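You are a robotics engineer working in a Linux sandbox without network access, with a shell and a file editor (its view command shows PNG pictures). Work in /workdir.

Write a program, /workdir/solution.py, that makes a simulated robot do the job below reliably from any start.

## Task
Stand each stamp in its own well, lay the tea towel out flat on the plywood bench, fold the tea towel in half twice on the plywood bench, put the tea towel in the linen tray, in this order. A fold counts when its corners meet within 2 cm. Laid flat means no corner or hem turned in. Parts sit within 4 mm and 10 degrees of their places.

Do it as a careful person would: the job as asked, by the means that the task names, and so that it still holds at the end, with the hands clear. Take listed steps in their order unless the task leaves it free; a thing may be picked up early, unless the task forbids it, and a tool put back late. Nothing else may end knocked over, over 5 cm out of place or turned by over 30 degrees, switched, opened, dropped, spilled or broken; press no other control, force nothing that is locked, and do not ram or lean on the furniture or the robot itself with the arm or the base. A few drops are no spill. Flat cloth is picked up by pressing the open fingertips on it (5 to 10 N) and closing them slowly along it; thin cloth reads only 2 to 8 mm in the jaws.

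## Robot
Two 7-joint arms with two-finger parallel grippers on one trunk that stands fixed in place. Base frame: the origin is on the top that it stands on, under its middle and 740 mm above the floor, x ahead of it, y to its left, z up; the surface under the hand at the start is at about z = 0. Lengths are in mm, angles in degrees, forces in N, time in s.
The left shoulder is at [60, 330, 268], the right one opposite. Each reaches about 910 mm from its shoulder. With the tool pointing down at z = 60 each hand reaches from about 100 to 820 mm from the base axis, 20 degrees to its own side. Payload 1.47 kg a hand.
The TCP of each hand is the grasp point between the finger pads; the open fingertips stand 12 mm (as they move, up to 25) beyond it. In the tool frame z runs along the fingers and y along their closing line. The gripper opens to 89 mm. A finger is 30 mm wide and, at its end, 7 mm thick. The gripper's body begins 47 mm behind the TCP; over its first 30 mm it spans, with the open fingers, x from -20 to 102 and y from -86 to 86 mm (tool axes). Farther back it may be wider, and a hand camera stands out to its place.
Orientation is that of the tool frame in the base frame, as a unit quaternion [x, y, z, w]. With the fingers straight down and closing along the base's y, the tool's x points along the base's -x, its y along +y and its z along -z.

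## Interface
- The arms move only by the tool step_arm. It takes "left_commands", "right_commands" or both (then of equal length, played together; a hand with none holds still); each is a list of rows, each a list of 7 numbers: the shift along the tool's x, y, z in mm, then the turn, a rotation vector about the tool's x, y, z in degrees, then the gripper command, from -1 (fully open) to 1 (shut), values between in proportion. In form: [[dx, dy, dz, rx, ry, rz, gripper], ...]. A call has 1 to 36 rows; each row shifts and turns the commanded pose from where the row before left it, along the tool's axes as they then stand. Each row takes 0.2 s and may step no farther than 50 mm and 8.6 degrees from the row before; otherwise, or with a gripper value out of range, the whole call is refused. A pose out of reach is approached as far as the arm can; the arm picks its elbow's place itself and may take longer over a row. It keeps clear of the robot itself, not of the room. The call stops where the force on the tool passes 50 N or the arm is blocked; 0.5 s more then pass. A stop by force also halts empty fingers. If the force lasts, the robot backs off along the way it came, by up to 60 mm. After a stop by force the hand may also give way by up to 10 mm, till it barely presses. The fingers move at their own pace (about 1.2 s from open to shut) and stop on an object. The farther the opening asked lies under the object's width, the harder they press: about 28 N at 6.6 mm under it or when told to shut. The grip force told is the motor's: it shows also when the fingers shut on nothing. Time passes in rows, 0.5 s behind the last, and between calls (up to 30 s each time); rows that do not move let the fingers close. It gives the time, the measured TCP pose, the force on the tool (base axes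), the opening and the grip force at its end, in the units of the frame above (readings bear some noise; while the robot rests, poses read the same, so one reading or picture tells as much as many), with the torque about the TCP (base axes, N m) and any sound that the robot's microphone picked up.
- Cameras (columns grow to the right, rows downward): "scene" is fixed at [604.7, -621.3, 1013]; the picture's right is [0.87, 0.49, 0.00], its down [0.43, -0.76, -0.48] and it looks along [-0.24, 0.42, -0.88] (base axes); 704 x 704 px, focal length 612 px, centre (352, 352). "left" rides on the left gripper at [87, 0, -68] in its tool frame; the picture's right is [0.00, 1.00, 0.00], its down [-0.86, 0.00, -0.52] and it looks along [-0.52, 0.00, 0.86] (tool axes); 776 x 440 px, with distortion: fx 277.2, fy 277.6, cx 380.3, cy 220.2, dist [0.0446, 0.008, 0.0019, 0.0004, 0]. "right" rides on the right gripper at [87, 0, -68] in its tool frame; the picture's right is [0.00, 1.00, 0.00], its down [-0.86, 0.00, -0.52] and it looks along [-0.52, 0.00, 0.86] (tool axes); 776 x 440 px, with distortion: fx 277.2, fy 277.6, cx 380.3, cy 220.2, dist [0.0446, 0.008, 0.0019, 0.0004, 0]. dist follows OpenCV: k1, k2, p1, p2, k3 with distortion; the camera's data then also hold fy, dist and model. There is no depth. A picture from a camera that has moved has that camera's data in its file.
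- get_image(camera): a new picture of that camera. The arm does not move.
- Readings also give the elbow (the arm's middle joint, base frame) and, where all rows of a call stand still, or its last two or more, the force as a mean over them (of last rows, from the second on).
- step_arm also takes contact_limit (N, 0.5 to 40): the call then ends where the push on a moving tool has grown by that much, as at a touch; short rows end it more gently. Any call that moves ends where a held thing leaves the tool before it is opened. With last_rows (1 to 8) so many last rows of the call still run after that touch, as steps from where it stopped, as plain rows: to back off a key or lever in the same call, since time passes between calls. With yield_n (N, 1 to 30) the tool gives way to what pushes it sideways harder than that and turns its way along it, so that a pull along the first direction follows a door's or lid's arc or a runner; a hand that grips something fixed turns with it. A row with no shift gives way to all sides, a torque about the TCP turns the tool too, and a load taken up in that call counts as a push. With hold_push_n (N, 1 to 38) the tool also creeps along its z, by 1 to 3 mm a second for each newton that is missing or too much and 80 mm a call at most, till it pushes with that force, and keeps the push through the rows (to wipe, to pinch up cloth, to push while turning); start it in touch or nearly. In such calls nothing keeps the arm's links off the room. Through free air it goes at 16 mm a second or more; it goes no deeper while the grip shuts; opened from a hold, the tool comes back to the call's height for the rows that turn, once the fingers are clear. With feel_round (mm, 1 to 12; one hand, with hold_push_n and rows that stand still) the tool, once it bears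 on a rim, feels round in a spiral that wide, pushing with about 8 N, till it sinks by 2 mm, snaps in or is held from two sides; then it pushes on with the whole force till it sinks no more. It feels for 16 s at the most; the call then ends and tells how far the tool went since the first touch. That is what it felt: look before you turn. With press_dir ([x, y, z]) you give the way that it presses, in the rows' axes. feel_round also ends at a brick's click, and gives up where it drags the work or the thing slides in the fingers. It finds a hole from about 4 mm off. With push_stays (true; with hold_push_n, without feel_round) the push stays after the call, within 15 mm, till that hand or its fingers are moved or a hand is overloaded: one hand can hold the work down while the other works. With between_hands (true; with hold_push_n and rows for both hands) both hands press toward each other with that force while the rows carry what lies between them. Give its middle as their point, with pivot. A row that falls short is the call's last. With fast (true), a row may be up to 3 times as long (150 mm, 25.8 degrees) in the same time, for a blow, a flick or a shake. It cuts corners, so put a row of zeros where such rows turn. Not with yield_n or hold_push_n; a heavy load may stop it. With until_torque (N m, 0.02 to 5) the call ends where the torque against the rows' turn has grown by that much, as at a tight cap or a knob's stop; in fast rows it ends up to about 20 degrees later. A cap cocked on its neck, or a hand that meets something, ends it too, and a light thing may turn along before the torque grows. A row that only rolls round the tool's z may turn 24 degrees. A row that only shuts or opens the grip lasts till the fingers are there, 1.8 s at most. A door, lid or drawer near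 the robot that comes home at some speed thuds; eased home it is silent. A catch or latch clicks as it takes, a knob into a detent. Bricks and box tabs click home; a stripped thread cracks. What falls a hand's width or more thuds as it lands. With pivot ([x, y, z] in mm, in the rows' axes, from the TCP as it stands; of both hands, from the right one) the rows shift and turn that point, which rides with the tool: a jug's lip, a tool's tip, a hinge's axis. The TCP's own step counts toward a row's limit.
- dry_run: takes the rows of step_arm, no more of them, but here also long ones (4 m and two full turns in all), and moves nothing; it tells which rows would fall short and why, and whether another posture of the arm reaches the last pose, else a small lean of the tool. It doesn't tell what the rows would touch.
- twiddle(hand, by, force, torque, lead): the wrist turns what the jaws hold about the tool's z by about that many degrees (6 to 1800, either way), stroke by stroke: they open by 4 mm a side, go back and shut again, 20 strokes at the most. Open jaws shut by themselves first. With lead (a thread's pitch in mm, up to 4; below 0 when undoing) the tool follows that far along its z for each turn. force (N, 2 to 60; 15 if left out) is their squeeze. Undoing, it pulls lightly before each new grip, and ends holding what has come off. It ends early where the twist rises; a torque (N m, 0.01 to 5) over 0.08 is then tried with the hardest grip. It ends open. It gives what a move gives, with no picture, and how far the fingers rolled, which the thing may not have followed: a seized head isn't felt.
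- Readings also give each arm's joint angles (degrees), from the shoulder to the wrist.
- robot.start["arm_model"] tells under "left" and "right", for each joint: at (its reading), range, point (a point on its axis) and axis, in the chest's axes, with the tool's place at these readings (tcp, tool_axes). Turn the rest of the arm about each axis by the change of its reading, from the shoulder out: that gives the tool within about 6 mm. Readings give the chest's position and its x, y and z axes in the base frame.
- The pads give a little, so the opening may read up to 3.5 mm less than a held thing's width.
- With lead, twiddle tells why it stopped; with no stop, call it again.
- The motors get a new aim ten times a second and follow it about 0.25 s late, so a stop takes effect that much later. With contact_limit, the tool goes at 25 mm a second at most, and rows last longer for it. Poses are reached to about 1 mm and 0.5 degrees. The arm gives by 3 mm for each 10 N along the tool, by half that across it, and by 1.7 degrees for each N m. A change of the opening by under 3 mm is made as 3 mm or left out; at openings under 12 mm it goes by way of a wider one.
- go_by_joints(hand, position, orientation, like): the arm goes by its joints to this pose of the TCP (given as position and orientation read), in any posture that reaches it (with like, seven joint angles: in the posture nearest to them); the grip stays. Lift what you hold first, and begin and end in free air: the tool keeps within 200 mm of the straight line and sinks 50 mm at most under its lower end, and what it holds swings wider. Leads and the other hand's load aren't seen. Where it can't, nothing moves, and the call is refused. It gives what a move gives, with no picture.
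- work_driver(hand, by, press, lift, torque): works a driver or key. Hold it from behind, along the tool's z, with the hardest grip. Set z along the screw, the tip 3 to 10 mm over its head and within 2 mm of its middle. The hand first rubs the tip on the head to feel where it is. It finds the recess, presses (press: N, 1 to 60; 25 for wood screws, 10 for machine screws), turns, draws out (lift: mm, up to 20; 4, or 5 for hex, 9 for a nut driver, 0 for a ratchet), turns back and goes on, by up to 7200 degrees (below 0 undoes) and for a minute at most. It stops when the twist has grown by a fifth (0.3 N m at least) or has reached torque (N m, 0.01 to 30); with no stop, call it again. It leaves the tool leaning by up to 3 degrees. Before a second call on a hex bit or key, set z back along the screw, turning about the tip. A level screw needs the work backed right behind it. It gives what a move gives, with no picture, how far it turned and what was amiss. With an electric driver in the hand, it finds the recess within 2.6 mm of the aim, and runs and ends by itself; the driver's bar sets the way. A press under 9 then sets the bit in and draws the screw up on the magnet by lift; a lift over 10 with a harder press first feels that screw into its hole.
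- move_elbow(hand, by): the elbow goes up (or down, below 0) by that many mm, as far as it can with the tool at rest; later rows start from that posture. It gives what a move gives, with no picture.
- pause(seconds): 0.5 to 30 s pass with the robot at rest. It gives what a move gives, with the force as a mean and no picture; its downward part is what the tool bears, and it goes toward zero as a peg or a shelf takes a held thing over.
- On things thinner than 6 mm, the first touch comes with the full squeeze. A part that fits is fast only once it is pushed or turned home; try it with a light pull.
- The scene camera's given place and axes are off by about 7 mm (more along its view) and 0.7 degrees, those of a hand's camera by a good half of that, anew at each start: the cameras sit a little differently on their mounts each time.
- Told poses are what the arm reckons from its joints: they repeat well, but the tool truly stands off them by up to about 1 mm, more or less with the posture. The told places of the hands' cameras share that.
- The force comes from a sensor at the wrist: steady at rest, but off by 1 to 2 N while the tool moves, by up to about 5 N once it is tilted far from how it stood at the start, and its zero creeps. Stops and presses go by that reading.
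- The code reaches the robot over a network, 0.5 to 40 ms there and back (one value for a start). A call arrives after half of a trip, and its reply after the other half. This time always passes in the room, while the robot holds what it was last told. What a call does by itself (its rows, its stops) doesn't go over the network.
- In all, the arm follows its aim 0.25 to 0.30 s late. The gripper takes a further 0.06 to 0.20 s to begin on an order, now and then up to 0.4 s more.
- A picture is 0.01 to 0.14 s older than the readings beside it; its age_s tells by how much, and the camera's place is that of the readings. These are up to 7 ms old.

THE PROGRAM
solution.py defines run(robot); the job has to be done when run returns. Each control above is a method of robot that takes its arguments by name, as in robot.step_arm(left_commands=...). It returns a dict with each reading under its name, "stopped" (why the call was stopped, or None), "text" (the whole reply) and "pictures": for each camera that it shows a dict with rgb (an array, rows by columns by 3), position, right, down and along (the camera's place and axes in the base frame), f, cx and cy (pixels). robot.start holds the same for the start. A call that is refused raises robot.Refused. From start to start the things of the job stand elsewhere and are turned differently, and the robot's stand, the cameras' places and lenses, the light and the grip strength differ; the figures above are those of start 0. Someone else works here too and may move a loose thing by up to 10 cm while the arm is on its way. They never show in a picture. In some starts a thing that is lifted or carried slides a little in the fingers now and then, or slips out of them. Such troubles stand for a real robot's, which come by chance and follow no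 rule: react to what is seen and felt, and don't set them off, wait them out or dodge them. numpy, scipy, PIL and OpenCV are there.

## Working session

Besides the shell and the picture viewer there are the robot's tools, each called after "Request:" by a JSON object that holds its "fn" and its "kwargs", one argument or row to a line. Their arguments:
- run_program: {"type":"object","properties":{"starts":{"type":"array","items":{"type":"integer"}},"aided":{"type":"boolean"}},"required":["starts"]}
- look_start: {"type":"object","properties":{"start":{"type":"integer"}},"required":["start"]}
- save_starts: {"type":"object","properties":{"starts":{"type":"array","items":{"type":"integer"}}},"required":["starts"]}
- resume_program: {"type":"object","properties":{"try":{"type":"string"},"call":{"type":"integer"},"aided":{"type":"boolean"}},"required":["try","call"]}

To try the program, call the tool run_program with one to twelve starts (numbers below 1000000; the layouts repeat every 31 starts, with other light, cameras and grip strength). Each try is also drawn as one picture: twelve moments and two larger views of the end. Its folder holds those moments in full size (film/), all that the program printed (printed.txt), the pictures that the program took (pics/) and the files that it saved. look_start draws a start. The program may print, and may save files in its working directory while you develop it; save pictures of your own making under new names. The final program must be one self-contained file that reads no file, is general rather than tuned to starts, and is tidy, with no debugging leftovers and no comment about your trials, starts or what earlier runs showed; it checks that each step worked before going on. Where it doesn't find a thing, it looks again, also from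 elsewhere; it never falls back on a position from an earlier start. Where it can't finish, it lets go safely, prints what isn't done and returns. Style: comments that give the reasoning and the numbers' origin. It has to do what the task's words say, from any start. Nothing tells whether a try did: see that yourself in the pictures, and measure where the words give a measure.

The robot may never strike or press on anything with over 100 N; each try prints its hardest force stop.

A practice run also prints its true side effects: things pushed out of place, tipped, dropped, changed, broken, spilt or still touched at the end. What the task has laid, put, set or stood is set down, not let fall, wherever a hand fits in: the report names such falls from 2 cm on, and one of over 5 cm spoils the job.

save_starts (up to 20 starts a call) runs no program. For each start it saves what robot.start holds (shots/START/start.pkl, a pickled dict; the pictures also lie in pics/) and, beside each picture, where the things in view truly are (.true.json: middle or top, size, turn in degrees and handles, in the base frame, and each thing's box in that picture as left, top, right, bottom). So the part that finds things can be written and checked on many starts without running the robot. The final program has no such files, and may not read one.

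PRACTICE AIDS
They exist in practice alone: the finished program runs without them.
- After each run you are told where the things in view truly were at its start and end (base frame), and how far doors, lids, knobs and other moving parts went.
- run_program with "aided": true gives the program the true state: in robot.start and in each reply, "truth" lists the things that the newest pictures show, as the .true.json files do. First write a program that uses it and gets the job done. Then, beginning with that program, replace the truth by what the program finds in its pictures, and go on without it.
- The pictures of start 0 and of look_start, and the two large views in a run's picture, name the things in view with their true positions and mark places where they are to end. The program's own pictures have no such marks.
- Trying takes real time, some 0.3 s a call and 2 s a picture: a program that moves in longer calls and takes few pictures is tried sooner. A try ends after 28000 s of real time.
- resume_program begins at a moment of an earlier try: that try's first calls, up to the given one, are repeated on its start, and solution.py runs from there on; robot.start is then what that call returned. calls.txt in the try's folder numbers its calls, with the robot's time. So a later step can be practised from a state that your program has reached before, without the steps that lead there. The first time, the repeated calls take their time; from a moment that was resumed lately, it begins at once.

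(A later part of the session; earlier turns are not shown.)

```bash
cd /workdir && cat src/80_job.py src/90_main.py
```

```text
# ---------------------------------------------------------------- spreading and folding the towel

BOARD_ROOM, TRAY_ROOM = 195.0, 205.0  # what the turning towel and the leaning hands need beside the lane's middle
LEANING_REACH = 845.0                 # from the shoulder to the fingertips of a hand that leans in by 40 degrees
NEAREST_CROSSING = 222.0              # the least x of the left fingertips in front of the right shoulder
# How far corners stick out to be taken, by layers. Past 30 mm the lower of several curls down, out of the jaws' way.
OVERHANG = {1: 30.0, 2: 23.0, 4: 25.0}
BITE = {1: 20.0, 2: 23.0, 4: 28.0}    # how far the fingers reach in from the side; layers may differ by 10 mm
TWIST = 1.13                          # cloth twists round the fingertips, so they turn that much more than it is to
SQUARE = 6.0                          # the slant, in mm over the towel's length, that a fold takes up unnoticed
# The hands' height, lean and roll on the way down in a fold: at the top, ..., for the check, ..., at the end.
# They roll with the cloth, from hanging to lying.
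FOLD_WAYS = {1: [(204, 55, 80), (165, 55, 80), (105, 52, 88), (60, 45, 35), (24, 45, 8), (15, 45, 0)],
             2: [(140, 55, 80), (112, 55, 80), (72, 52, 80), (45, 45, 35), (26, 45, 8), (17, 45, 0)]}


class Undone(Trouble):
    """The towel doesn't lie folded as it should, and has to be spread anew."""


class Hopeless(Trouble):
    """All that could be tried has been tried."""


class TowelJob:
    """Both hands spread the towel, fold it twice and lay it in the tray. Each step takes the end that faces
    the bench's front edge, in a lane between the stamp board and the tray."""

    def __init__(self, cloth, boxes):
        self.arms, self.cloth, self.boxes = cloth.arms, cloth, boxes
        corners = np.vstack([middle + turned(rectangle(*size), yaw) for middle, yaw, size in boxes])
        self.board_side, self.board_end = corners[:, 1].min(), corners[:, 0].max()
        self.tray, self.tray_shift, self.front, self.lane = None, np.zeros(2), None, -50.0
        self.pattern, self.tugs, self.squared = None, 0, False

    def at(self, back, span):
        """Two places astride the lane, that far back from the front edge."""
        return pair_at([(self.front or self.board_end) - back, self.lane], 90, span)

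    # ---- looking

    def look_down(self, hand, point, yaw, height=480.0):
        """A picture from above a point; at 480 mm it takes in the whole towel."""
        self.cloth.park([one for one in SIDE if one != hand or self.arms.tip(hand)[2] < 250 or self.arms.wound(hand)])
        aim = pose([0, 0, height - 90], yaw, WIDE, 16)
        aim[:2] = point - 20 * heading(yaw) - (tool_axes(aim) @ CAMERA)[:2]
        self.arms.go({hand: [aim]})
        return self.arms.look(hand)

    def look(self, ahead=390.0, layers=1):
        """The towel, sought in the lane and then to either side of it."""
        seen, y = None, self.lane
        for step in (-150, 300, -150, 0):
            view = self.look_down(LEFT, np.array([ahead, np.clip(y, -230, 130)]), -270, 480 if layers == 1 else 430)
            tw("S" if layers == 1 else "F%d" % (layers // 2), mount=self.arms.mount[LEFT], top=0)  #DBG
            try:
                seen = Sighting(view, self.boxes, layers)
            except Trouble:
                y += step
                continue
            self.front = self.front or seen.front_edge(self.board_end + 10)
            if seen.trace(self.front, self.boxes + [self.tray]).whole or abs(seen.box[0][1] - y) < 15:
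                break
            y = seen.box[0][1]
        if seen is None:
            raise Undone("the tea towel wasn't found")
        return seen

    # ---- the tray

    def find_tray(self):
        place = np.array([400.0, -400.0]) if self.tray is None else self.tray[0]
        for shift in ([0, 0], [0, -120], [60, 100]):
            box, score = spot_tray(self.look_down(RIGHT, place + shift, -90), place + shift, 160)
            t = TRUTH.get("linen tray"); note("EXP tray", box[:2], round(score, 2), t and box[0] - (t.get("top") or t["centre"])[:2]); remember(tag="tray")  #DBG
            if score > 0.55:
                self.tray = box
                return
        raise Trouble("the linen tray wasn't found")

    def shift_tray(self, by):
        """Take the tray by its right wall, and slide it by that much."""
        middle, yaw, size = self.tray
        wall = middle + turned([0, 3 - size[1] / 2], yaw)
        hold = nearest(yaw, easy_yaw(RIGHT, wall), 180)
        grip, end = (tip_pose(RIGHT, at_height(place, TRAY_FLOOR + 7), hold, 32, level=True) for place in (wall, wall + by))
        self.cloth.hover({RIGHT: grip})
        if self.arms.move({RIGHT: [grip]}, 5.0, contact_limit=4):
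            raise Trouble("the fingers missed the tray's wall")
        self.arms.grip({RIGHT: 0.0})
        note("EXP wall", self.arms.width(RIGHT), by)  #DBG
        if self.arms.width(RIGHT) > 1:
            start = self.arms.tip(RIGHT)[:2]
            self.arms.move({RIGHT: [changed(end, opening=0.0)]}, 5.0, contact_limit=12)
            self.tray_shift += self.arms.tip(RIGHT)[:2] - start
        self.arms.grip({RIGHT: 32.0})
        self.arms.move({RIGHT: [changed(self.arms.pose(RIGHT), up=32)]}, 10.0)
        self.find_tray()

    def clear_lane(self):
        """Choose the lane. Where it is too narrow, the tray stands aside till it is needed."""
        self.find_tray()
        for _ in range(3):
            middle, yaw, size = self.tray
            least = (middle + turned(rectangle(*size), yaw))[:, 1].max() + TRAY_ROOM
            self.lane = min(max(least, -50), self.board_side - BOARD_ROOM)
            if least < self.lane + 8:
                return
            self.shift_tray([0, self.lane - least - 3])
        raise Trouble("there is no room to spread the tea towel")

    def place_tray(self, shift, slack):
        """Bring the tray to that far from its own place."""
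        for _ in range(3):
            if np.linalg.norm(shift - self.tray_shift) > slack:
                self.shift_tray(shift - self.tray_shift)

    # ---- taking an end

    def take_end(self, seen, corners, layers):
        """Slide an end out over the front edge, and take it by its corners. Returns the motion of the towel."""
        width, outward = np.linalg.norm(corners[0] - corners[1]), turned(unit(corners[0] - corners[1]), -90)
        motion = sheet_through(corners, self.at(-OVERHANG[layers], width), 1)
        if layers == 1:  # a single layer can only be pulled, by both corners
            points = dict(zip(SIDE, pair_at(corners.mean(0) - 50 * outward, bearing(outward) + 90, width - 90)))
            turn, yaw, opening = motion.yaw, -180 - motion.yaw, 50.0
        else:
            points = {RIGHT: corners.mean(0) - 0.33 * seen.box[2][0] * outward}
            turn, yaw, opening = TWIST * motion.yaw, -90 - motion.yaw, 80.0
        middle = np.mean(list(points.values()), 0)
        marks = seen.shapes[(seen.shapes[:, 3] > 0.6) & ((corners[0] - seen.shapes[:, :2]) @ outward < 310)]
        self.cloth.slide(points, yaw, opening, layers, [[*motion.point(middle) - middle, turn, 0]], marks)
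        self.cloth.reach_out(motion.point(corners))
        marks = marks[motion.point(marks[:, :2])[:, 0] < self.front - 20]
        fit = Fit(motion, marks, whole_shapes(self.arms.look(LEFT), layers))
        tw("out", mount=self.arms.mount[LEFT], marks=marks, motion=(motion.middle, motion.yaw))  #DBG
        if fit.count < 3:
            raise Trouble("the tea towel didn't slide to the edge")
        ends = fit.points(corners)
        note("EXP out", fit.count, len(marks), I(ends - motion.point(corners)), "true", I(near_true(self, ends) - ends))  #DBG
        if np.abs(ends - motion.point(corners))[:, 0].max() > (12 if layers == 1 else 7):
            raise Trouble("the tea towel didn't slide to the edge")
        self.cloth.take_corners(self.front, ends[:, 1], BITE[layers])
        return fit.sheet

    def hang(self, length):
        """Lift the held end till the towel hangs free in front of the bench. Returns the stations that draw it
        back on over the edge, which strips out a lower hem that would curl under, and the hands' span."""
        span, top, size = self.cloth.span() - 4, length + 6, length / TOWEL[0]
        out = -28 if size == 1 else -42  # two layers gape
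        self.cloth.carry([(self.cloth.tips(), 20, 55)] + [(self.at(back, span), z * top, *rest) for back, z, *rest in (
            (0, 0.2, 55, 40, -5), (30, 0.5, 60, 80, -10), (20, 0.77, 60, 80, -20), (0, 1, 60, 80, -30),
            (out, 1, 60, 80, -35))], 30.0)
        snap(self.arms, "hang", "scene"); c = own4(); d = lambda i, j: np.linalg.norm(c[i] - c[j]); say("EXP hang slant %.1f" % ((d(0, 2) - d(1, 3)) * 0.87), I(c[1] - c[0]) if size < 1 else "", I(c[2] - c[3]) if size < 1 else "")  #DBG
        return [(self.at(back, span), z * top, *rest) for back, z, *rest in (
            (out, 1, 60, 80, -35), (out, 0.8, 60, 80, -30), (70 * size, 0.72, 60, 80, -10), (180 * size, 0.574, 55, 80, 5))], span

    # ---- spreading

    def turn_by_corners(self):
        """Lay the towel on its other face. It is let go on the slope, still taut, so the hem falls outward."""
        stations, span = self.hang(TOWEL[0])
        back = min(X["over"], self.front - 185)
        self.cloth.carry(stations + [(self.at(back - 100, span), 165, 50, 100, 22), (self.at(back, span), 80, 48, 130, 32)], 20.0)
        snap(self.arms, "low", "scene")  #DBG
        self.arms.step({hand: [changed(self.arms.pose(hand), opening=30)] * 4 for hand in SIDE})
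        self.cloth.by_corners = False
        self.arms.go({hand: [changed(self.arms.pose(hand), back=45), changed(self.arms.pose(hand), back=45, up=70) + [25, 0, 0, 0, 0, 0, 0],
                             changed(corner_pose(hand, place, 200, 30, 40), opening=50)]
                      for hand, place in zip(SIDE, self.at(200, span + 60))}, 20.0)

    def turn_by_ridges(self, length):
        """Lift two ridges till `length` mm of towel hang free, and draw it back on over the front edge."""
        tips, bar, span = self.cloth.tips(), self.cloth.bar, self.cloth.span()
        start, turn, top = tips.mean(0), nearest(90 - bar, 0), length + 10
        way = self.at(40, 0)[0] - start
        self.cloth.lead([(pair_at(start + way * gone, bar + turn * turning, span), z) for gone, turning, z in (
            (0, 0, 40), (0.1, 0.3, top * 0.35), (0.3, 0.65, top * 0.7), (0.6, 0.9, top * 0.92), (1, 1, top))], 30.0)
        self.cloth.lead([(self.at(40, 268), top)], 5.0, contact_limit=3)  # draws out the pleats between the hands
        span, end = self.cloth.span() - 6, min(length + 22, self.front - 170)
        self.cloth.lead([(self.at(back, span), z) for back, z in (
            (-30, top), (-30, top - 5), (-30, top - 75), (80, top - 130), (end - 130, 70), (end - 40, 16), (end, 6))])
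        self.cloth.drop_ridges()

    def open_column(self, seen):
        """Two places to pinch, at the ends of a column near a short hem that lies open to view, and the length
        of the towel beyond them; or None. The second column is the better one: it leaves cloth on both sides
        of the fingers."""
        shown, options = seen.shares.reshape(7, 5) > 0.5, []
        for column, beside in ((0, 1), (6, 5), (1, 2), (5, 4)):
            ends, nexts = (seen.places[[5 * one, 5 * one + 4]] for one in (column, beside))
            if (shown[[column, beside]][:, [0, 4]].all() and np.linalg.norm(ends[0] - ends[1]) > 175
                    and ends[:, 1].max() < self.board_side - 15 and ends[:, 0].max() < self.front - 20):
                score = shown[[column, beside]].sum() + ends[:, 0].mean() / 100 + 4 * (column in (1, 5))
                options.append((score, ends, nexts, abs(SPOTS[5 * column, 0])))
        if not options:
            return None
        _, ends, nexts, from_middle = max(options, key=lambda option: option[0])
        along, inward = unit(ends[0] - ends[1]), square_to(ends[0] - ends[1], (nexts - ends).sum(0))
        # What is missing of the margin is tucked under, less 17 mm for the bend. If that part ended on the
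        # ridge's crest, its corner would be creased for good; so it has to end in the flank, or well beyond.
        tucked = TOWEL[0] / 2 - from_middle - 17 - 2 * np.array([seen.reach(end, -inward) for end in ends])
        shifts = np.where(tucked < 30, np.maximum(tucked + 26, 8), np.clip(tucked - 40, 0, 8))
        c = own4()[:, :2]; say("EXP tucked", I(tucked), I(shifts), "true", I([(c[np.linalg.norm(c - e - 30 * inward, axis=1).argmin()] - e) @ inward for e in ends]))  #DBG
        return ends + np.outer(shifts, inward) + np.outer([8, -8], along), TOWEL[0] / 2 + from_middle - shifts.min()

    def tug(self, seen):
        """Open the pleats that cover one end of the best column, by drawing the corner opposite it further away."""
        places, shown = seen.places.reshape(7, 5, 2), seen.shares.reshape(7, 5) > 0.5
        smooth = shown[:, 1:] & shown[:, :-1] & (np.abs(np.linalg.norm(np.diff(places, axis=1), axis=-1) - PITCH) < 8)
        column = np.argmax(smooth.sum(1) + [0, 0.9, 0, -1, 0, 0.9, 0] - 9 * (shown.sum(1) < 2))
        along = unit(np.subtract(*places[column, shown[column]][[-1, 0]]))
        # How far the two outer rows go on from there without a gap.
        onward = shown[column:] if column < 4 else shown[column::-1]
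        first, last = np.cumprod(onward[:, [0, 4]], axis=0).sum(0)
        covered = (1 if last <= first else -1) * (-1) ** (self.tugs // 2)
        places = seen.shapes[(seen.shapes[:, 3] > 0.3) & (box_distance(seen.shapes[:, :2], seen.box) < 10), :2]
        middle = places.mean(0)
        away = square_to(along, middle - seen.places[5 * column + np.flatnonzero(shown[column])].mean(0))
        place, pull = places[(places @ (away + covered * along)).argmax()], 130 * away
        if middle[0] > self.front - 130:  # a towel that doesn't open follows the tugs, and must not go over the edge
            place, pull = places[places[:, 0].argmin()], np.array([-140, self.lane - middle[1]])
        say("EXP tug", I(place - own4()[2, :2]), I(pull), column, smooth.sum(1), first, last)  #DBG
        self.tugs += 1
        end = np.clip(place + pull, [150, self.lane - 170], [self.front - 40, self.board_side - 25])
        hand = LEFT if place[1] > -150 else RIGHT
        yaw = nearest(bearing(pull) + 90, easy_yaw(hand, place), 180)
        self.cloth.take_ridges({hand: place}, {hand: yaw})
        self.arms.go({hand: [tip_pose(hand, at_height(place + (end - place) * gone, z), yaw, 0)
                             for gone, z in ((0, 30), (0.3, 80), (0.8, 70), (1, 14))]}, 20.0)
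        self.cloth.drop_ridges()

    def draw_back(self, seen, fit):
        """Pull a smooth towel that sticks out over the front edge back onto the bench, by its near part."""
        places = fit.places[(fit.places[:, 0] > 225) & (fit.places[:, 0] < max(fit.places[:, 0].min() + 85, 300))]
        if len(places) < 2 or np.ptp(places[:, 1]) < 200:
            return False
        by = np.clip(fit.points(rectangle(*TOWEL))[:, 0].max() - self.front + 22, 18, 80)
        note("EXP draw back", round(by))  #DBG
        self.cloth.slide({LEFT: places[places[:, 1].argmax()], RIGHT: places[places[:, 1].argmin()]},
                         -180, 50.0, 1, [[-by, 0, 0, 0]], seen.shapes)
        return True

    def square_up(self, seen, far, near):
        """Woven cloth keeps a slant that it was once pulled into, and then no fold brings its corners together.
        Drawing out the shorter diagonal takes the slant away. Returns a new sighting, and the far corners."""
        short = None
        for _ in range(2):
            diagonals = np.array([(far[0], near[1]), (near[0], far[1])])
            lengths = np.linalg.norm(diagonals[:, 0] - diagonals[:, 1], axis=1)
            short = lengths.argmin() if short is None else short
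            slant = (lengths[1 - short] - lengths[short]) * np.linalg.norm(TOWEL) / (2 * TOWEL[1])
            c = own4(); d = lambda i, j: np.linalg.norm(c[i] - c[j]); say("EXP slant %.1f true %.1f" % (slant, (d(0, 2) - d(1, 3)) * 0.87), I([d(0, 1), d(2, 3), d(0, 3), d(1, 2)]), I(near_true(self, np.vstack([far, near])) - np.vstack([far, near])), self.arms.now["time"])  #DBG
            if slant < SQUARE or self.squared:
                break
            ends = diagonals[short]
            way = unit(ends[0] - ends[1])
            # The pads stand just inside the corners, or as far in as the hand needs to keep clear of the robot.
            points = {hand: end - SIDE[hand] * way * max(X["inset"], (165 - end[0]) / abs(way[0])) for hand, end in zip(SIDE, ends)}
            # The wrists give by 7 mm. Part of the rest only makes wrinkles, which come out again.
            self.cloth.slide(points, None, 20.0, 1, [[0, 0, 0, 9 + X["gain"] * min(slant, 28)]], seen.shapes, 7)
            seen = self.look()
            far, near = self.pattern.corners(seen)
        self.squared = True
        return seen, far

    def spread(self):
        """Work on the towel till it lies flat. Returns the sighting that shows it so, and its far and near corners."""
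        self.clear_lane()
        for _ in range(16):
            seen = self.look()
            fit = search(PRINT, seen.shapes)
            t = TRUTH.get("tea towel"); say("flat?", round(seen.flatness(), 1), fit and fit.count, seen.overhangs, t and t["lies_open"], I(arcs(self)[:, 0]), self.arms.now["time"])  #DBG
            if seen.overhangs and fit and fit.count > 14 and self.draw_back(seen, fit):
                continue
            column = max((0, 6), key=lambda c: np.mean([*seen.places[seen.known & (abs(CELLS[:, 0] - c) < 2), 0], 0]))
            far = seen.hem(column)
            if far is not None and np.subtract(*far)[1] > 200 and np.linalg.norm(np.subtract(*far)) > TOWEL[1] - 25:
                if seen.flatness() <= FLAT:
                    order(self, far, seen.hem(6 - column))  #DBG
                    return seen, far, seen.hem(6 - column)
                self.take_end(seen, far, 1)
                self.turn_by_corners()
            elif column_ends := self.open_column(seen):
                self.cloth.take_ridges(*share_out(column_ends[0], self.at(380, 0)[0]))
                self.turn_by_ridges(column_ends[1] + 4)
            elif self.tugs < 10:
                self.tug(seen)
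            else:
                break
        raise Hopeless("the tea towel couldn't be laid flat")

    # ---- folding

    def fold(self, layers, lying, held):
        """Hang the towel up by the held end and draw it back on till half of it lies; then lay that end ahead,
        on the lying one. Each end is given as its two corners and the marks next to it.

        The hands come down a roof's slope, so that the part in the air hangs straight and pulls at nothing.
        Where the corners land is settled early, when the fold forms; the hands can change little at the end.
        So the print is checked half-way down, and if the fold isn't right, they go up and form it anew."""
        length, stations, (lead, aim, last, tries) = TOWEL[layers - 1], FOLD_WAYS[layers], X["F%d" % layers]
        size, (back_on, span) = length / TOWEL[0], self.hang(length)
        turn = (self.at(340 * size, span), 170 * size, 50, 80, 25 if layers == 1 else 10)
        self.cloth.carry(back_on + [turn], 20.0)
        self.cloth.carry([turn, (self.at(275 * size, span), 196 * size, 55, 80, 8), (self.at(236 * size, span), *stations[0])], 15.0)
        guess = sheet_through(lying[0], self.at(20, span), -1 if layers == 1 else 1)
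        for again in range(tries)[::-1]:
            fit = Fit(guess, lying[1], whole_shapes(self.arms.look(LEFT), layers))
            tw("apex", mount=self.arms.mount[LEFT])  #DBG
            if fit.count < 3:
                raise Undone("the tea towel shifted while it was folded")
            guess, corners = fit.sheet, fit.points(lying[0])
            across = unit(corners[0] - corners[1])
            onward, ends = turned(across, -90), pair_at(corners.mean(0), bearing(across), span)
            say("EXP apex", fit.count, I(corners - [self.front, self.lane]), "true", I(near_true(self, corners, 1) - corners) if layers == 1 else I(own4()[own4()[:, 2] < 40, :2] - corners[0]))  #DBG
            way = [(ends - onward * (z - lead + more), z, *angles) for (z, *angles), more in zip(stations, (28 * size, 0, 0))]
            self.cloth.carry(way, 14.0)
            shapes = whole_shapes(self.arms.look(LEFT), layers + 2)
            tw("check", mount=self.arms.mount[LEFT])  #DBG
            laid = sheet_through(held[0], corners, 1)
            own, places = pairs_of(laid, held[1], shapes, 40)
            over = np.mean((places - laid.point(own)) @ onward) if len(own) > 1 else aim
            o2 = overshoot(laid, held, shapes, onward); say("EXP lay", round(lead), "over", round(over), o2 is not None and I(o2), overshoot.more, self.arms.now["time"])  #DBG
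            if abs(over - aim) < 6 or not again:
                break
            self.cloth.carry(way[::-1], 14.0)
            lead += np.clip(aim - over, -15, 15)
        # The lifted hem springs on as it lies down.
        self.cloth.carry(way[2:] + [(ends - onward * max(z - lead, last), z, *angles) for z, *angles in stations[3:]], 12.0)
        snap(self.arms, "laid", "scene"); note("EXP laid", gaps()); picture(self.arms, LEFT); tw("laid", mount=self.arms.mount[LEFT])  #DBG
        self.cloth.drop_corners(20 + 2 * layers)
        snap(self.arms, "folded", "scene"); report(self, "F%d" % layers, onward, across)  #DBG

    def fold_once(self):
        seen, far, near = self.spread()
        pattern = self.pattern = Pattern(seen, far, near)
        self.take_end(*self.square_up(seen, far, near), 1)
        self.fold(1, (pattern.near, pattern.part((-3, -2), (-2, 2))), (pattern.far, pattern.part((1, 1), (-2, 2))))

    def upper_marks(self, layers):
        """The marks that lie on top after one fold, or after two."""
        return self.pattern.part((1, 3), (-2, 2 if layers == 2 else -1))

    def set_square(self, layers):
        """Turn the folded towel, clear of the front edge, till the end to be taken faces that edge.
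        Returns a sighting of it there, and the fit of its upper layer."""
        middle, yaw, back = (TOWEL * [0.25, 0], 90, 205) if layers == 2 else (TOWEL * [0.25, -0.25], 0, 150)
        place, marks = self.at(back, 0)[0], self.upper_marks(layers)
        for _ in range(4):
            seen = self.look(place[0], layers)
            fit = search(marks, seen.shapes, (1,))
            if fit is None or fit.count < 0.6 * len(marks):
                raise Undone("the tea towel doesn't lie folded")
            point, turn = fit.sheet.point(middle), nearest(yaw - fit.sheet.yaw, 0)
            if abs(turn) < 15 and not seen.overhangs and np.abs(point - place).max() < 30:
                return seen, fit
            # The two fingertips stand along the longer side, or the cloth wrinkles round them.
            self.cloth.slide({RIGHT: point}, nearest(-90 - turn, easy_yaw(RIGHT, place) - turn / 2, 180), 80.0, layers,
                             [[*place - point, 0, 0]] + [[0, 0, TWIST * turn / 2, 0]] * 2, seen.shapes)
        raise Trouble("the tea towel couldn't be turned")

    def fold_again(self):
        """After a quarter turn the first fold lies to the right. Hanging turns the lower layer up."""
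        seen, fit = self.set_square(2)
        pattern = self.pattern
        pattern.measure_fold(seen, fit)
        held = pattern.folded_end(1, 1)
        say("EXP F1seen", I(seen.box[2]), "fold", I(pattern.fold), "true-est", I(pair_error(fit.points([pattern.folded_end(0, 1)[0], held[0]]))), I(own4()[1] - own4()[0]), I(own4()[2] - own4()[3]))  #DBG
        self.take_end(seen, fit.points(held), 2)
        self.fold(2, (pattern.folded_end(0, -1), pattern.part((-3, -1), (1, 2))), (held, pattern.part((1, 3), (-1, -1))))

    # ---- into the tray

    def put_in_tray(self):
        """The packet hangs from its open end, so its layers can't slip apart. Its lower end is set
        into the near end of the tray, and the rest is laid along it."""
        seen, fit = self.set_square(4)
        corner = self.pattern.folded_end(1, 1)[0]
        corners = fit.points([corner * [1, 0], corner])
        say("EXP F2seen", I(seen.box[2]), gaps(), "true-est", I(own4()[:, :2] - corners[1]), fit.count)  #DBG
        length = TOWEL[0] / 2 - 9
        top, end = length + TRAY_RIM + 18, length - 115
        self.find_tray()
        # The left hand has to reach the tray's far end, and to keep clear of the right arm at its near end.
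        near, far = (self.tray[0] - self.tray_shift + turned([ahead, 56], self.tray[1]) for ahead in (-118, end))
        ahead = max(NEAREST_CROSSING - near[0], 0)
        x, y = far + [ahead, 0] - SHOULDER[LEFT]
        self.place_tray([ahead, max(-y - np.sqrt(LEANING_REACH ** 2 - x ** 2), 0)], 8)
        self.take_end(seen, corners, 4)
        tips, span = self.cloth.tips(), self.cloth.span() - 2

        def over(ahead, z, lean, roll, tilt=None):
            middle, yaw, _ = self.tray
            tilt = 25 * ramp(middle[0] + ahead, 330, 200) if tilt is None else tilt  # room for the elbows
            return pair_at(middle + turned([ahead, 8], yaw), yaw + 90, span), z, lean, roll, tilt, yaw

        above = over(-118, top, 50, 60)
        self.cloth.carry([(tips, 20, 55), (tips - [25, 0], 70, 55, 24), (tips - [85, 0], 150, 55, 48),
                          (tips - [130, 0], top, 55, 60), above], 22.0)
        box, score = spot_tray(self.arms.look(LEFT), self.tray[0], 130)  # it may have been moved meanwhile
        tw("overtray", mount=self.arms.mount[LEFT], tray=self.tray); note("EXP overtray", box[0] - self.tray[0], round(score, 2))  #DBG
        if score > 0.6 and np.linalg.norm(box[0] - self.tray[0]) > 12:
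            self.tray = box
            self.cloth.carry([above, over(-118, top, 50, 60)], 15.0)
        stretch = -20 * ramp(np.linalg.norm(over(end, 0, 0, 0)[0][0] - SHOULDER[LEFT]), 740, LEANING_REACH)
        self.cloth.carry([over(-112, length + 12, 50, 60), over(-85, length - 12, 50, 60), over(end - 130, length * 0.66, 50, 60),
                          over(end - 60, 70, 45, 30, stretch * 0.7), over(end - 12, 32, 40, 0, stretch)], 14.0)
        self.cloth.carry([over(end, 15, 40, 0, stretch)], 5.0, contact_limit=4)
        snap(self.arms, "laid", "scene"); note("EXP laid", gaps())  #DBG
        self.cloth.drop_corners(26)

    def check_tray(self):
        """The packet's print has to lie smooth, and so that the packet is within the tray's walls."""
        view = self.look_down(RIGHT, self.tray[0], -90, 400)
        tw("T", top=0, tray=self.tray); report(self, "T", heading(self.tray[1]), heading(self.tray[1] + 90))  #DBG
        self.tray = spot_tray(view, self.tray[0], 130)[0]
        fit = search(self.upper_marks(4), whole_shapes(view, 4 + TRAY_FLOOR / LAYER), (1,))
        say("EXP in tray", fit and fit.count, fit and box_distance(fit.sheet.point(rectangle(*TOWEL / 2) + TOWEL * [0.25, -0.25]), self.tray))  #DBG
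        if fit is None or box_distance(fit.sheet.point(rectangle(*TOWEL / 2) + TOWEL * [0.25, -0.25]), self.tray).max() > 0:
            raise Hopeless("the tea towel doesn't lie well in the tray")

    def run(self):
        """Returns what isn't done, or None. The tray goes back to its place either way."""
        steps, done, fault = [self.fold_once, self.fold_again, self.put_in_tray, self.check_tray], 0, None
        for _ in range(7):
            try:
                while done < len(steps):
                    steps[done]()
                    done += 1
                fault = None
                break
            except Trouble as trouble:
                say("TROUBLE", done, str(trouble)[:120], self.arms.now["time"]); snap(self.arms, "trouble", "scene")  #DBG
                fault = str(trouble)
                done *= not isinstance(trouble, Undone)
                self.cloth.give_up_hold(self.at(290, 0)[0])
                if isinstance(trouble, Hopeless):
                    break
        for _ in range(3):
            try:
                if np.linalg.norm(self.tray_shift) > 25:
                    self.find_tray()
                    self.place_tray([0, 0], 25)
                return fault
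            except Trouble:
                self.cloth.give_up_hold(None)
        return fault or "the tray isn't back in its place"


# ---------------------------------------------------------------- the whole job

def job(robot):
    arms, left_over = Arms(robot), []
    X.update(VAR.get(ident(robot), {}))  #DBG
    cloth, stamps = Cloth(arms), StampJob(arms)
    try:
        arms.go({hand: [PARKED[hand]] for hand in PARKED})
        if X.get("nostamps"): stamps.find_holder(); stamps.run = list  #DBG
        left_over += ["the %s stamp isn't in its well" % name for name in stamps.run()]
        fault = TowelJob(cloth, [stamps.board, stamps.holder.box]).run()
        left_over += [fault] if fault else []
    except Trouble as trouble:
        left_over.append("%s, and the steps after that" % trouble)
        cloth.give_up_hold(None)
    try:
        cloth.park(SIDE)
    except Trouble as trouble:
        left_over.append("the hands aren't parked: %s" % trouble)
    print("Not done: " + "; ".join(left_over) if left_over else "Done.")
    note("END", left_over, arms.now["time"])  #DBG


def run(robot):
    robot = Spy(robot)  #DBG
    try: return job(robot)  #DBG
    except TimeoutError: return say("TIMEOUT")  #DBG
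    finally: robot.save()  #DBG
    job(robot)
```

```bash
cd /workdir && cat src/70_towel.py
```

```text
# ---------------------------------------------------------------- seeing the towel

# The towel's own axes: u along its long hems, v along its short ones, from its middle. Both faces
# bear 7 by 5 shapes, and their colour steps on by one in a row and by three in a column.
TOWEL = np.array([438.0, 308.0])
CELLS = np.array([(column, row) for column in range(7) for row in range(5)])
PITCH = 57.0
SPOTS = (CELLS - [3, 2]) * PITCH
INKS = (CELLS @ [1, 3]) % 8
PRINT = np.column_stack([SPOTS, INKS])  # rows of a place and a colour, like these, are called marks
LAYER = 1.8                             # the cloth's thickness
INK_HUES = [(352, 15), (200, 240), (72, 149), (35, 72), (15, 35), (240, 298), (298, 352), (149, 200)]
INK_AREAS = np.array([450.0, 410, 290, 495, 435, 430, 320, 410])
FOLD_LOOP = 3.0                         # what the bend of a fold takes from each layer's length
FLAT = 15.0  # what a margin may fall short by: hems wave by 7 mm, and one that is turned in takes 20 or more
BENCH_MAP = Grid([30, -520], [760, 420], 1.5)


def disc(diameter):
    """A round kernel of that many mm on the bench's map."""
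    return cv2.getStructuringElement(cv2.MORPH_ELLIPSE, (int(diameter / BENCH_MAP.step) | 1,) * 2)


def find_shapes(image):
    """The print's shapes on the bench's map: rows of x, y, colour and the share of the shape that shows."""
    hue, saturation, value = cv2.split(cv2.cvtColor(image / 255, cv2.COLOR_RGB2HSV))
    saturation *= value > 0.2
    hue -= 3 * ramp(value, 0.96, 1.0) * (hue > 25) * (hue < 72)  # glare turns orange toward yellow
    ground = cv2.morphologyEx(saturation, cv2.MORPH_OPEN, disc(34))
    ink = saturation - ground
    # Half of a shape's strength marks its true border, however blurred the picture is.
    inked = (ink > 0.5 * cv2.dilate(ink, np.ones((7, 7)))) & (ink > 0.1) & (ground < 0.33)
    found = []
    for k, (low, high) in enumerate(INK_HUES):
        mask = cv2.morphologyEx(np.uint8(inked & ((hue - low) % 360 < (high - low) % 360)),
                                cv2.MORPH_OPEN, np.ones((3, 3)))
        count, labels, boxes, middles = cv2.connectedComponentsWithStats(mask)
        for i in range(1, count):
            column, row, width, height, area = boxes[i]
            share = area * BENCH_MAP.step ** 2 / INK_AREAS[k]
            patch = np.s_[row:row + height, column:column + width]
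            strength = saturation[patch][labels[patch] == i].max()
            if 0.2 < share < 1.9 and max(width, height) < 36 and strength > (0.48 if k in (YELLOW, ORANGE) else 0.22):
                found.append((*BENCH_MAP.low + BENCH_MAP.step * middles[i, ::-1], k, share))
    return np.array(found).reshape(-1, 4)


def whole_shapes(view, layers):
    """The shapes that show fully, on top of that many layers of cloth."""
    shapes = find_shapes(BENCH_MAP.draw(view, view.rgb, layers * LAYER))
    return shapes[np.abs(shapes[:, 3] - 1.1) < 0.45]


def label_shapes(shapes):
    """Which shape lies in each cell of the print (-1: none), however the towel is crumpled.
    Cloth doesn't stretch, which rules readings out, and where it lies smooth, neighbours keep
    their spacing, which speaks for one. A beam search takes the shapes one by one."""
    shape, cell = np.nonzero(shapes[:, 2, None] == INKS)
    places, shares = shapes[shape, :2], np.minimum(shapes[shape, 3] + 0.2, 1)
    apart = np.linalg.norm(places[:, None] - places, axis=-1)
    along = np.linalg.norm(SPOTS[cell][:, None] - SPOTS[cell], axis=-1)
    smooth = np.exp(-((apart - along) / 9) ** 2)
    gain = np.outer(shares, shares) * ((along < 60) * (0.3 + 0.7 * smooth) + (along // 20 == 3) * 0.5 * smooth)
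    gain -= np.maximum(apart - 1.06 * along - 10, 0) / 8
    gain[along == 0] = -99
    gaps = np.linalg.norm(shapes[:, None, :2] - shapes[:, :2], axis=-1)
    order = [int(((gaps < 90) @ np.minimum(shapes[:, 3], 1)).argmax())]
    while len(order) < len(shapes):
        gap = gaps[order].min(0) / np.minimum(shapes[:, 3], 0.8)
        gap[order] = np.inf
        order.append(int(gap.argmin()))
    scores, chosen = np.zeros(1), np.zeros((1, len(shape)))
    for i in order:
        options = np.flatnonzero(shape == i)
        scores = np.column_stack([scores[:, None] + chosen @ gain[:, options] - 0.15, scores])
        beam, option = np.unravel_index(np.argsort(-scores, axis=None)[:1500], scores.shape)
        scores, chosen = scores[beam, option], chosen[beam]
        taken = option < len(options)
        chosen[taken, options[option[taken]]] = 1
    labels = np.full(len(CELLS), -1)
    labels[cell[chosen[0] > 0]] = shape[chosen[0] > 0]
    return labels


class Sheet:
    """Where a smooth part of the towel lies; `face` is -1 where its other side is up."""

    def __init__(self, middle, yaw, face):
        self.middle, self.yaw, self.face = np.array(middle, float), yaw, face

    def point(self, own):
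        return self.middle + turned(np.multiply(own, [1, self.face]), self.yaw)

    def own(self, points):
        return turned(points - self.middle, -self.yaw) * [1, self.face]


def sheet_through(own, places, face, weights=None):
    """The sheet that best brings points in the towel's own axes to these places."""
    weights = np.ones(len(own)) if weights is None else weights
    a, b = np.multiply(own, [1, face]) @ [1, 1j], np.asarray(places) @ [1, 1j]
    a0, b0 = np.average(a, weights=weights), np.average(b, weights=weights)
    yaw = np.degrees(np.angle((weights * (b - b0) * np.conj(a - a0)).sum()))
    return Sheet([b0.real, b0.imag] - turned([a0.real, a0.imag], yaw), yaw, face)


def pairs_of(sheet, marks, shapes, reach):
    """The marks that have a shape of their colour within reach of where the sheet has them:
    their own places, and those of the shapes."""
    gaps = np.linalg.norm(sheet.point(marks[:, :2])[:, None] - shapes[:, :2], axis=-1)
    gaps[marks[:, 2, None] != shapes[:, 2]] = np.inf
    mark, shape = np.nonzero(gaps <= gaps.min(1, keepdims=True, initial=reach))
    return marks[mark, :2], shapes[shape, :2]


class Fit:
    """Marks on a picture's shapes, from a guess that may be 50 mm off: no colour comes twice within 160 mm."""

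    def __init__(self, guess, marks, shapes):
        self.sheet = Sheet(guess.middle, guess.yaw, guess.face)
        self.own, self.places = pairs_of(guess, marks, shapes, 50)
        if len(self.own):
            self.sheet.middle += np.median(self.places - guess.point(self.own), 0)
        for reach in (20, 14):
            self.own, self.places = pairs_of(self.sheet, marks, shapes, reach)
            if len(self.own) > 1:
                self.sheet = sheet_through(self.own, self.places, guess.face)
        self.count = len(self.own)

    def points(self, own):
        """Cloth gives, so each point goes mainly by the shapes next to it."""
        return np.array([sheet_through(self.own, self.places, self.sheet.face,
                                       np.exp(-np.linalg.norm(self.own - point, axis=1) / 50)).point(point)
                         for point in own])


def search(marks, shapes, faces=(1, -1)):
    """The best fit of the marks anywhere, tried from every two neighbours; None under four shapes."""
    shapes = shapes[shapes[:, 3] > 0.6]
    shape, mark = np.nonzero(shapes[:, 2, None] == marks[:, 2])
    places, own = shapes[shape, :2], marks[mark, :2]
    apart, along = (np.linalg.norm(p[:, None] - p, axis=-1) for p in (places, own))
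    sheets = [sheet_through(own[two], places[two], face) for face in faces
              for two in np.argwhere(np.triu((np.abs(apart - along) < 7) & (along > 45) & (along < 90)))]
    best = max(sheets, key=lambda sheet: sum(len(pairs_of(sheet, marks, shapes, reach)[0]) for reach in (8, 16)),
               default=None)
    fit = best and Fit(best, marks, shapes)
    return fit if fit and fit.count > 3 else None


def overshoot(sheet, end, shapes, onward):
    """By how much the two corners of an end (corners, marks) will lie beyond their places on a sheet,
    going by a row of its shapes; None if that doesn't show."""
    corners, marks = end
    own, places = pairs_of(sheet, marks, shapes, 40)
    overshoot.more = len(own), I(np.median(places - sheet.point(own), 0) @ np.array([onward, turned(onward, 90)]).T) if len(own) else 0  #DBG
    if len(own) < 2:
        return None
    line = corners[0] - corners[1]
    share = (own - corners[1]) @ line / (line @ line)
    rows = np.vstack([np.column_stack([share, 1 - share]), [0.03, -0.03]])  # the last row steadies a short line
    return np.linalg.lstsq(rows, [*(places - sheet.point(own)) @ onward, 0], rcond=None)[0]


class Pattern:
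    """The marks and corners of the towel as it lies flat, with x toward the far hem and y to the left.
    Woven cloth is never quite true: its corners lie up to 10 mm off where the shapes next to them say."""

    def __init__(self, seen, far, near):
        self.sheet = Sheet((far + near).mean(0) / 2, bearing((far - near).sum(0)), 1)
        self.marks = np.column_stack([np.round(self.sheet.own(seen.places) / PITCH) * PITCH, INKS])
        ideal = rectangle(*TOWEL)[[0, 3, 1, 2]]  # far, then near; the left corner comes first
        off = np.vstack([far, near]) - Fit(self.sheet, self.marks, seen.shapes).points(ideal)
        self.far, self.near = np.split(ideal + turned(off, -self.sheet.yaw), 2)
        self.fold = np.zeros(2)

    def part(self, columns, rows):
        """The marks from one column to another and from one row to another, counted from the middle."""
        steps = np.round(self.marks[:, :2] / PITCH)
        low, high = np.transpose([columns, rows])
        return self.marks[((steps >= low) & (steps <= high)).all(1)]

    def corners(self, seen):
        """The far and the near corners of a towel that has only wrinkled since it lay flat."""
        fits = [Fit(self.sheet, self.part(columns, (-2, 2)), seen.shapes) for columns in ((2, 3), (-3, -2))]
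        if min(fit.count for fit in fits) < 6:
            raise Trouble("the tea towel is no longer where it was")
        return fits[0].points(self.far), fits[1].points(self.near)

    def measure_fold(self, seen, fit):
        """Where the first fold runs, at the left and at the right. The outline is read between the rows of
        shapes, which would notch it."""
        inward = -heading(fit.sheet.yaw)
        reaches = [[seen.reach(point, inward, 8.0) for point in fit.points([[40, side * 85], [40, side * 141]])]
                   for side in (1, -1)]
        self.fold = np.clip(40 - np.mean(reaches, 1), -12, 12) - FOLD_LOOP

    def folded_end(self, side, layer):
        """The left (0) or right (1) end of the once folded towel, on its upper (1) or its lower (-1) layer:
        the point midway between its two corners, which may differ, and the end of the fold."""
        far, near, fold = self.far[side], self.near[side], self.fold[side]
        return np.array([[fold + layer * (far - near)[0] / 2, (far if layer > 0 else near)[1]],
                         [fold + layer * FOLD_LOOP, (far + near)[1] / 2]])


class Sighting:
    """What one picture shows of the towel, outside some boxes that hold other things."""

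    def __init__(self, view, boxes, layers=1):
        self.image = BENCH_MAP.draw(view, view.rgb, layers * LAYER)
        self.hidden = ~view.shows(at_height(BENCH_MAP.xy, 0.0))
        shapes = find_shapes(self.image)
        self.shapes = shapes[np.min([box_distance(shapes[:, :2], box) for box in boxes], 0) > 5]
        labels = label_shapes(self.shapes) if len(self.shapes) else np.full(len(CELLS), -1)
        self.known = labels >= 0
        if self.known.sum() < 4:
            raise Trouble("the tea towel isn't in sight")
        self.places = self.shapes[labels, :2]
        self.shares = self.shapes[labels, 3] * self.known
        faint = np.flatnonzero(self.shares < 0.6)
        for cell in faint if len(faint) < 3 else []:  # glare can take a shape that its neighbours vouch for
            sheet = self.patch(*CELLS[cell])
            if sheet:
                self.places[cell], self.shares[cell] = sheet.point(SPOTS[cell]), 1.0
        # The colour cast varies, so tints are measured from the cloth's own in this very picture.
        tint = self.image / (self.image.sum(-1, keepdims=True) + 1)
        tint -= np.median(BENCH_MAP.read(tint, self.places[self.known, None] + ring(8, 24, 24)), (0, 1))
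        self.tinge, self.warmth = np.linalg.norm(tint, axis=-1), tint @ [1, 0, -1]

    def trace(self, front, boxes):
        """The towel's outline: the pale patch round the print, short of the bench's front edge."""
        light = self.image.max(-1)
        other = self.hidden | (BENCH_MAP.xy[..., 0] > front - 4) | (light < 0.45 * np.median(light[~self.hidden]))
        for box in boxes:
            other |= box_distance(BENCH_MAP.xy, box) < 2
        cells = (self.places[self.known] - BENCH_MAP.low) / BENCH_MAP.step
        blank = np.ones(light.shape, np.uint8)
        blank[tuple(np.int32(cells).T)] = 0
        away = cv2.distanceTransform(blank, cv2.DIST_L2, 5) * BENCH_MAP.step  # from the nearest shape
        # Sheen makes the wood pale in places, so each part of the hem is held against the wood next to it.
        bare = np.float32((away > 70) & ~other)
        wood, weight = (cv2.GaussianBlur(np.float32(part), (0, 0), 16) for part in (self.tinge * bare, bare))
        woodiness = self.tinge / np.maximum((wood + 0.002 * np.median(self.tinge[bare > 0])) / (weight + 0.002), 0.012)
        other |= (woodiness > 0.65) | (away > 100)
        sure = cv2.morphologyEx(np.uint8((woodiness < 0.25) & (away < 70) & ~other), cv2.MORPH_OPEN, disc(7))
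        # Between the sure parts, the sharpest edge decides.
        pale = np.uint8(cv2.watershed(np.uint8(self.image), np.int32(sure + 2 * other)) == 1)
        border = max(cv2.findContours(pale, cv2.RETR_EXTERNAL, cv2.CHAIN_APPROX_SIMPLE)[0],
                     key=lambda line: sum(cv2.pointPolygonTest(line, cell[::-1].copy(), False) > 0 for cell in cells))
        cloth = cv2.drawContours(np.zeros(pale.shape, np.float32), [border], 0, 1.0, cv2.FILLED)
        self.cloth = (cloth + cv2.dilate(cloth, np.ones((3, 3)))) / 2  # the watershed's line is half cloth
        points = BENCH_MAP.low + BENCH_MAP.step * border[:, 0, ::-1]
        middle, _, yaw = cv2.minAreaRect(np.float32(points))
        yaw = nearest(yaw, 0, 90)
        self.box = np.array(middle), yaw, np.ptp(turned(points, -yaw), axis=0)
        self.overhangs = points[:, 0].max() > front - 8
        self.whole = not (self.hidden & (cv2.dilate(cloth, disc(12)) > 0)).any()
        return self

    def front_edge(self, beyond):
        """The x at which the wood's warm tint drops most, all along the bench."""
        warmth = self.warmth[:, ~self.hidden[BENCH_MAP.xy[:, 0, 0] > beyond].any(0)]
        drop = np.percentile(cv2.blur(warmth[:-6] - warmth[6:], (1, 5)), 60, axis=1)
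        ahead = BENCH_MAP.xy[3:-3, 0, 0]
        return float(ahead[(drop * (ahead > beyond)).argmax()])

    def reach(self, point, direction, half=10.0):
        """How far the cloth goes on from a point, on a strip to both sides of a ray."""
        steps = np.arange(-24.5, 70)
        strip = point + steps[:, None, None] * direction + np.linspace(-half, half, 7)[:, None] * turned(direction, 90)
        return float(np.percentile(BENCH_MAP.read(self.cloth, strip).sum(0), 65)) - 25

    def corner(self, guess, u, v):
        """The outline's corner near a guess; u and v point outward along its two hems."""
        inner = guess - 20 * (u + v)
        for way in (u, v, u, v):
            inner = inner + way * (self.reach(inner, way) - 20)
        corner = inner + 20 * (u + v)
        for way, other in ((u, v), (v, u)) * 2:  # hems are wavy, so each is followed into the corner
            near, far = (self.reach(corner - 20 * way - off * other, way, 5.0) - 20 for off in (10, 25))
            corner = corner + way * (near + np.clip(near - far, -8, 8) * 10 / 15)
        return corner

    def hem(self, column):
        """The two corners beyond a border column, the left one first; None unless both lie flat."""
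        if max(self.lack(column, row) for row in (0, 4)) > FLAT:
            return None
        corners = []
        for row in (0, 4):
            sheet, signs = self.patch(column, row), np.sign(SPOTS[5 * column + row])
            u, v = (sheet.point(signs * axis) - sheet.middle for axis in np.eye(2))
            corners.append(self.corner(sheet.point(signs * TOWEL / 2), u, v))
        return np.array(sorted(corners, key=lambda corner: -corner[1]))

    def patch(self, column, row):
        """The sheet through the shapes round a cell, if they lie smooth; else None."""
        cells = (np.abs(CELLS - [column, row]).max(1) <= 1) & (self.shares > 0.6)
        if cells.sum() < 3 or np.ptp(CELLS[cells], axis=0).min() == 0:
            return None
        own, places = SPOTS[cells], self.places[cells]
        error, sheet = min(((np.linalg.norm(sheet.point(own) - places, axis=1).max(), sheet) for sheet in
                            (sheet_through(own, places, face) for face in (1, -1))), key=lambda pair: pair[0])
        return sheet if error < 9 else None

    def lack(self, column, row):
        """By how much the margin outside a shape at the border falls short of its full width."""
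        sheet, cell = self.patch(column, row), 5 * column + row
        if sheet is None or self.shares[cell] < 0.6:
            return np.inf
        margin = (TOWEL / 2 - np.abs(SPOTS[cell])) * np.sign(SPOTS[cell]) * [column in (0, 6), row in (0, 4)]
        ways = [way for way in (margin, margin * [1, 0], margin * [0, 1]) if way.any()]
        return max(np.linalg.norm(way) - self.reach(self.places[cell], unit(sheet.point(way) - sheet.middle),
                                                    2.0 if way.all() else 10.0) for way in ways)

    def flatness(self):
        """The worst fault of a towel that should lie flat, in mm: of a margin, or of the print's spacing."""
        if self.shares.min() < 0.6:
            return np.inf
        places = self.places.reshape(7, 5, 2)
        steps = np.concatenate([np.linalg.norm(np.diff(places, axis=axis), axis=-1).ravel() for axis in (0, 1)])
        return max(PITCH - steps.min(),
                   *[self.lack(*cell) for cell in CELLS if cell[0] in (0, 6) or cell[1] in (0, 4)])


TRAY_SIZE, TRAY_RIM, TRAY_FLOOR = (285.0, 215.0), 25.0, 4.0


def spot_tray(view, around, span):
    """The tray's box within `span` mm of a place, and how clearly it shows: white within its rim,
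    wood outside."""
    grid = Grid(np.subtract(around, span + 198), np.add(around, span + 199), 3.0)
    red, _, blue = cv2.split(grid.draw(view, view.rgb, TRAY_RIM))
    warmth, lit = (red - blue) / (red + blue + 1), np.maximum(red, blue) > 75
    pale, wood = np.percentile(warmth[lit], [15, 85])  # whatever the colour cast, wood is the warmer
    white = np.float32((1 - 2 * ramp((warmth - pale) / (wood - pale), 0.35, 0.7)) * lit)
    cells = np.stack(np.mgrid[-66:67, -66:67], -1) * grid.step

    def likeness(yaw):
        outside = box_distance(cells, ([0, 0], yaw, TRAY_SIZE))
        pattern = np.float32(np.clip(-outside / 3, -1, 1) * np.where(np.abs(outside) < 15, 1, 0.1 * (outside < 0)))
        score = cv2.matchTemplate(white, pattern, cv2.TM_CCORR) / np.abs(pattern).sum()
        row, column = np.unravel_index(score.argmax(), score.shape)
        return float(score.max()), tuple(grid.xy[row + 66, column + 66]), yaw

    best = max(likeness(yaw) for yaw in range(-90, 90, 5))
    score, middle, yaw = max(likeness(best[2] + turn) for turn in range(-3, 4))
    return (np.array(middle), yaw, TRAY_SIZE), score
```

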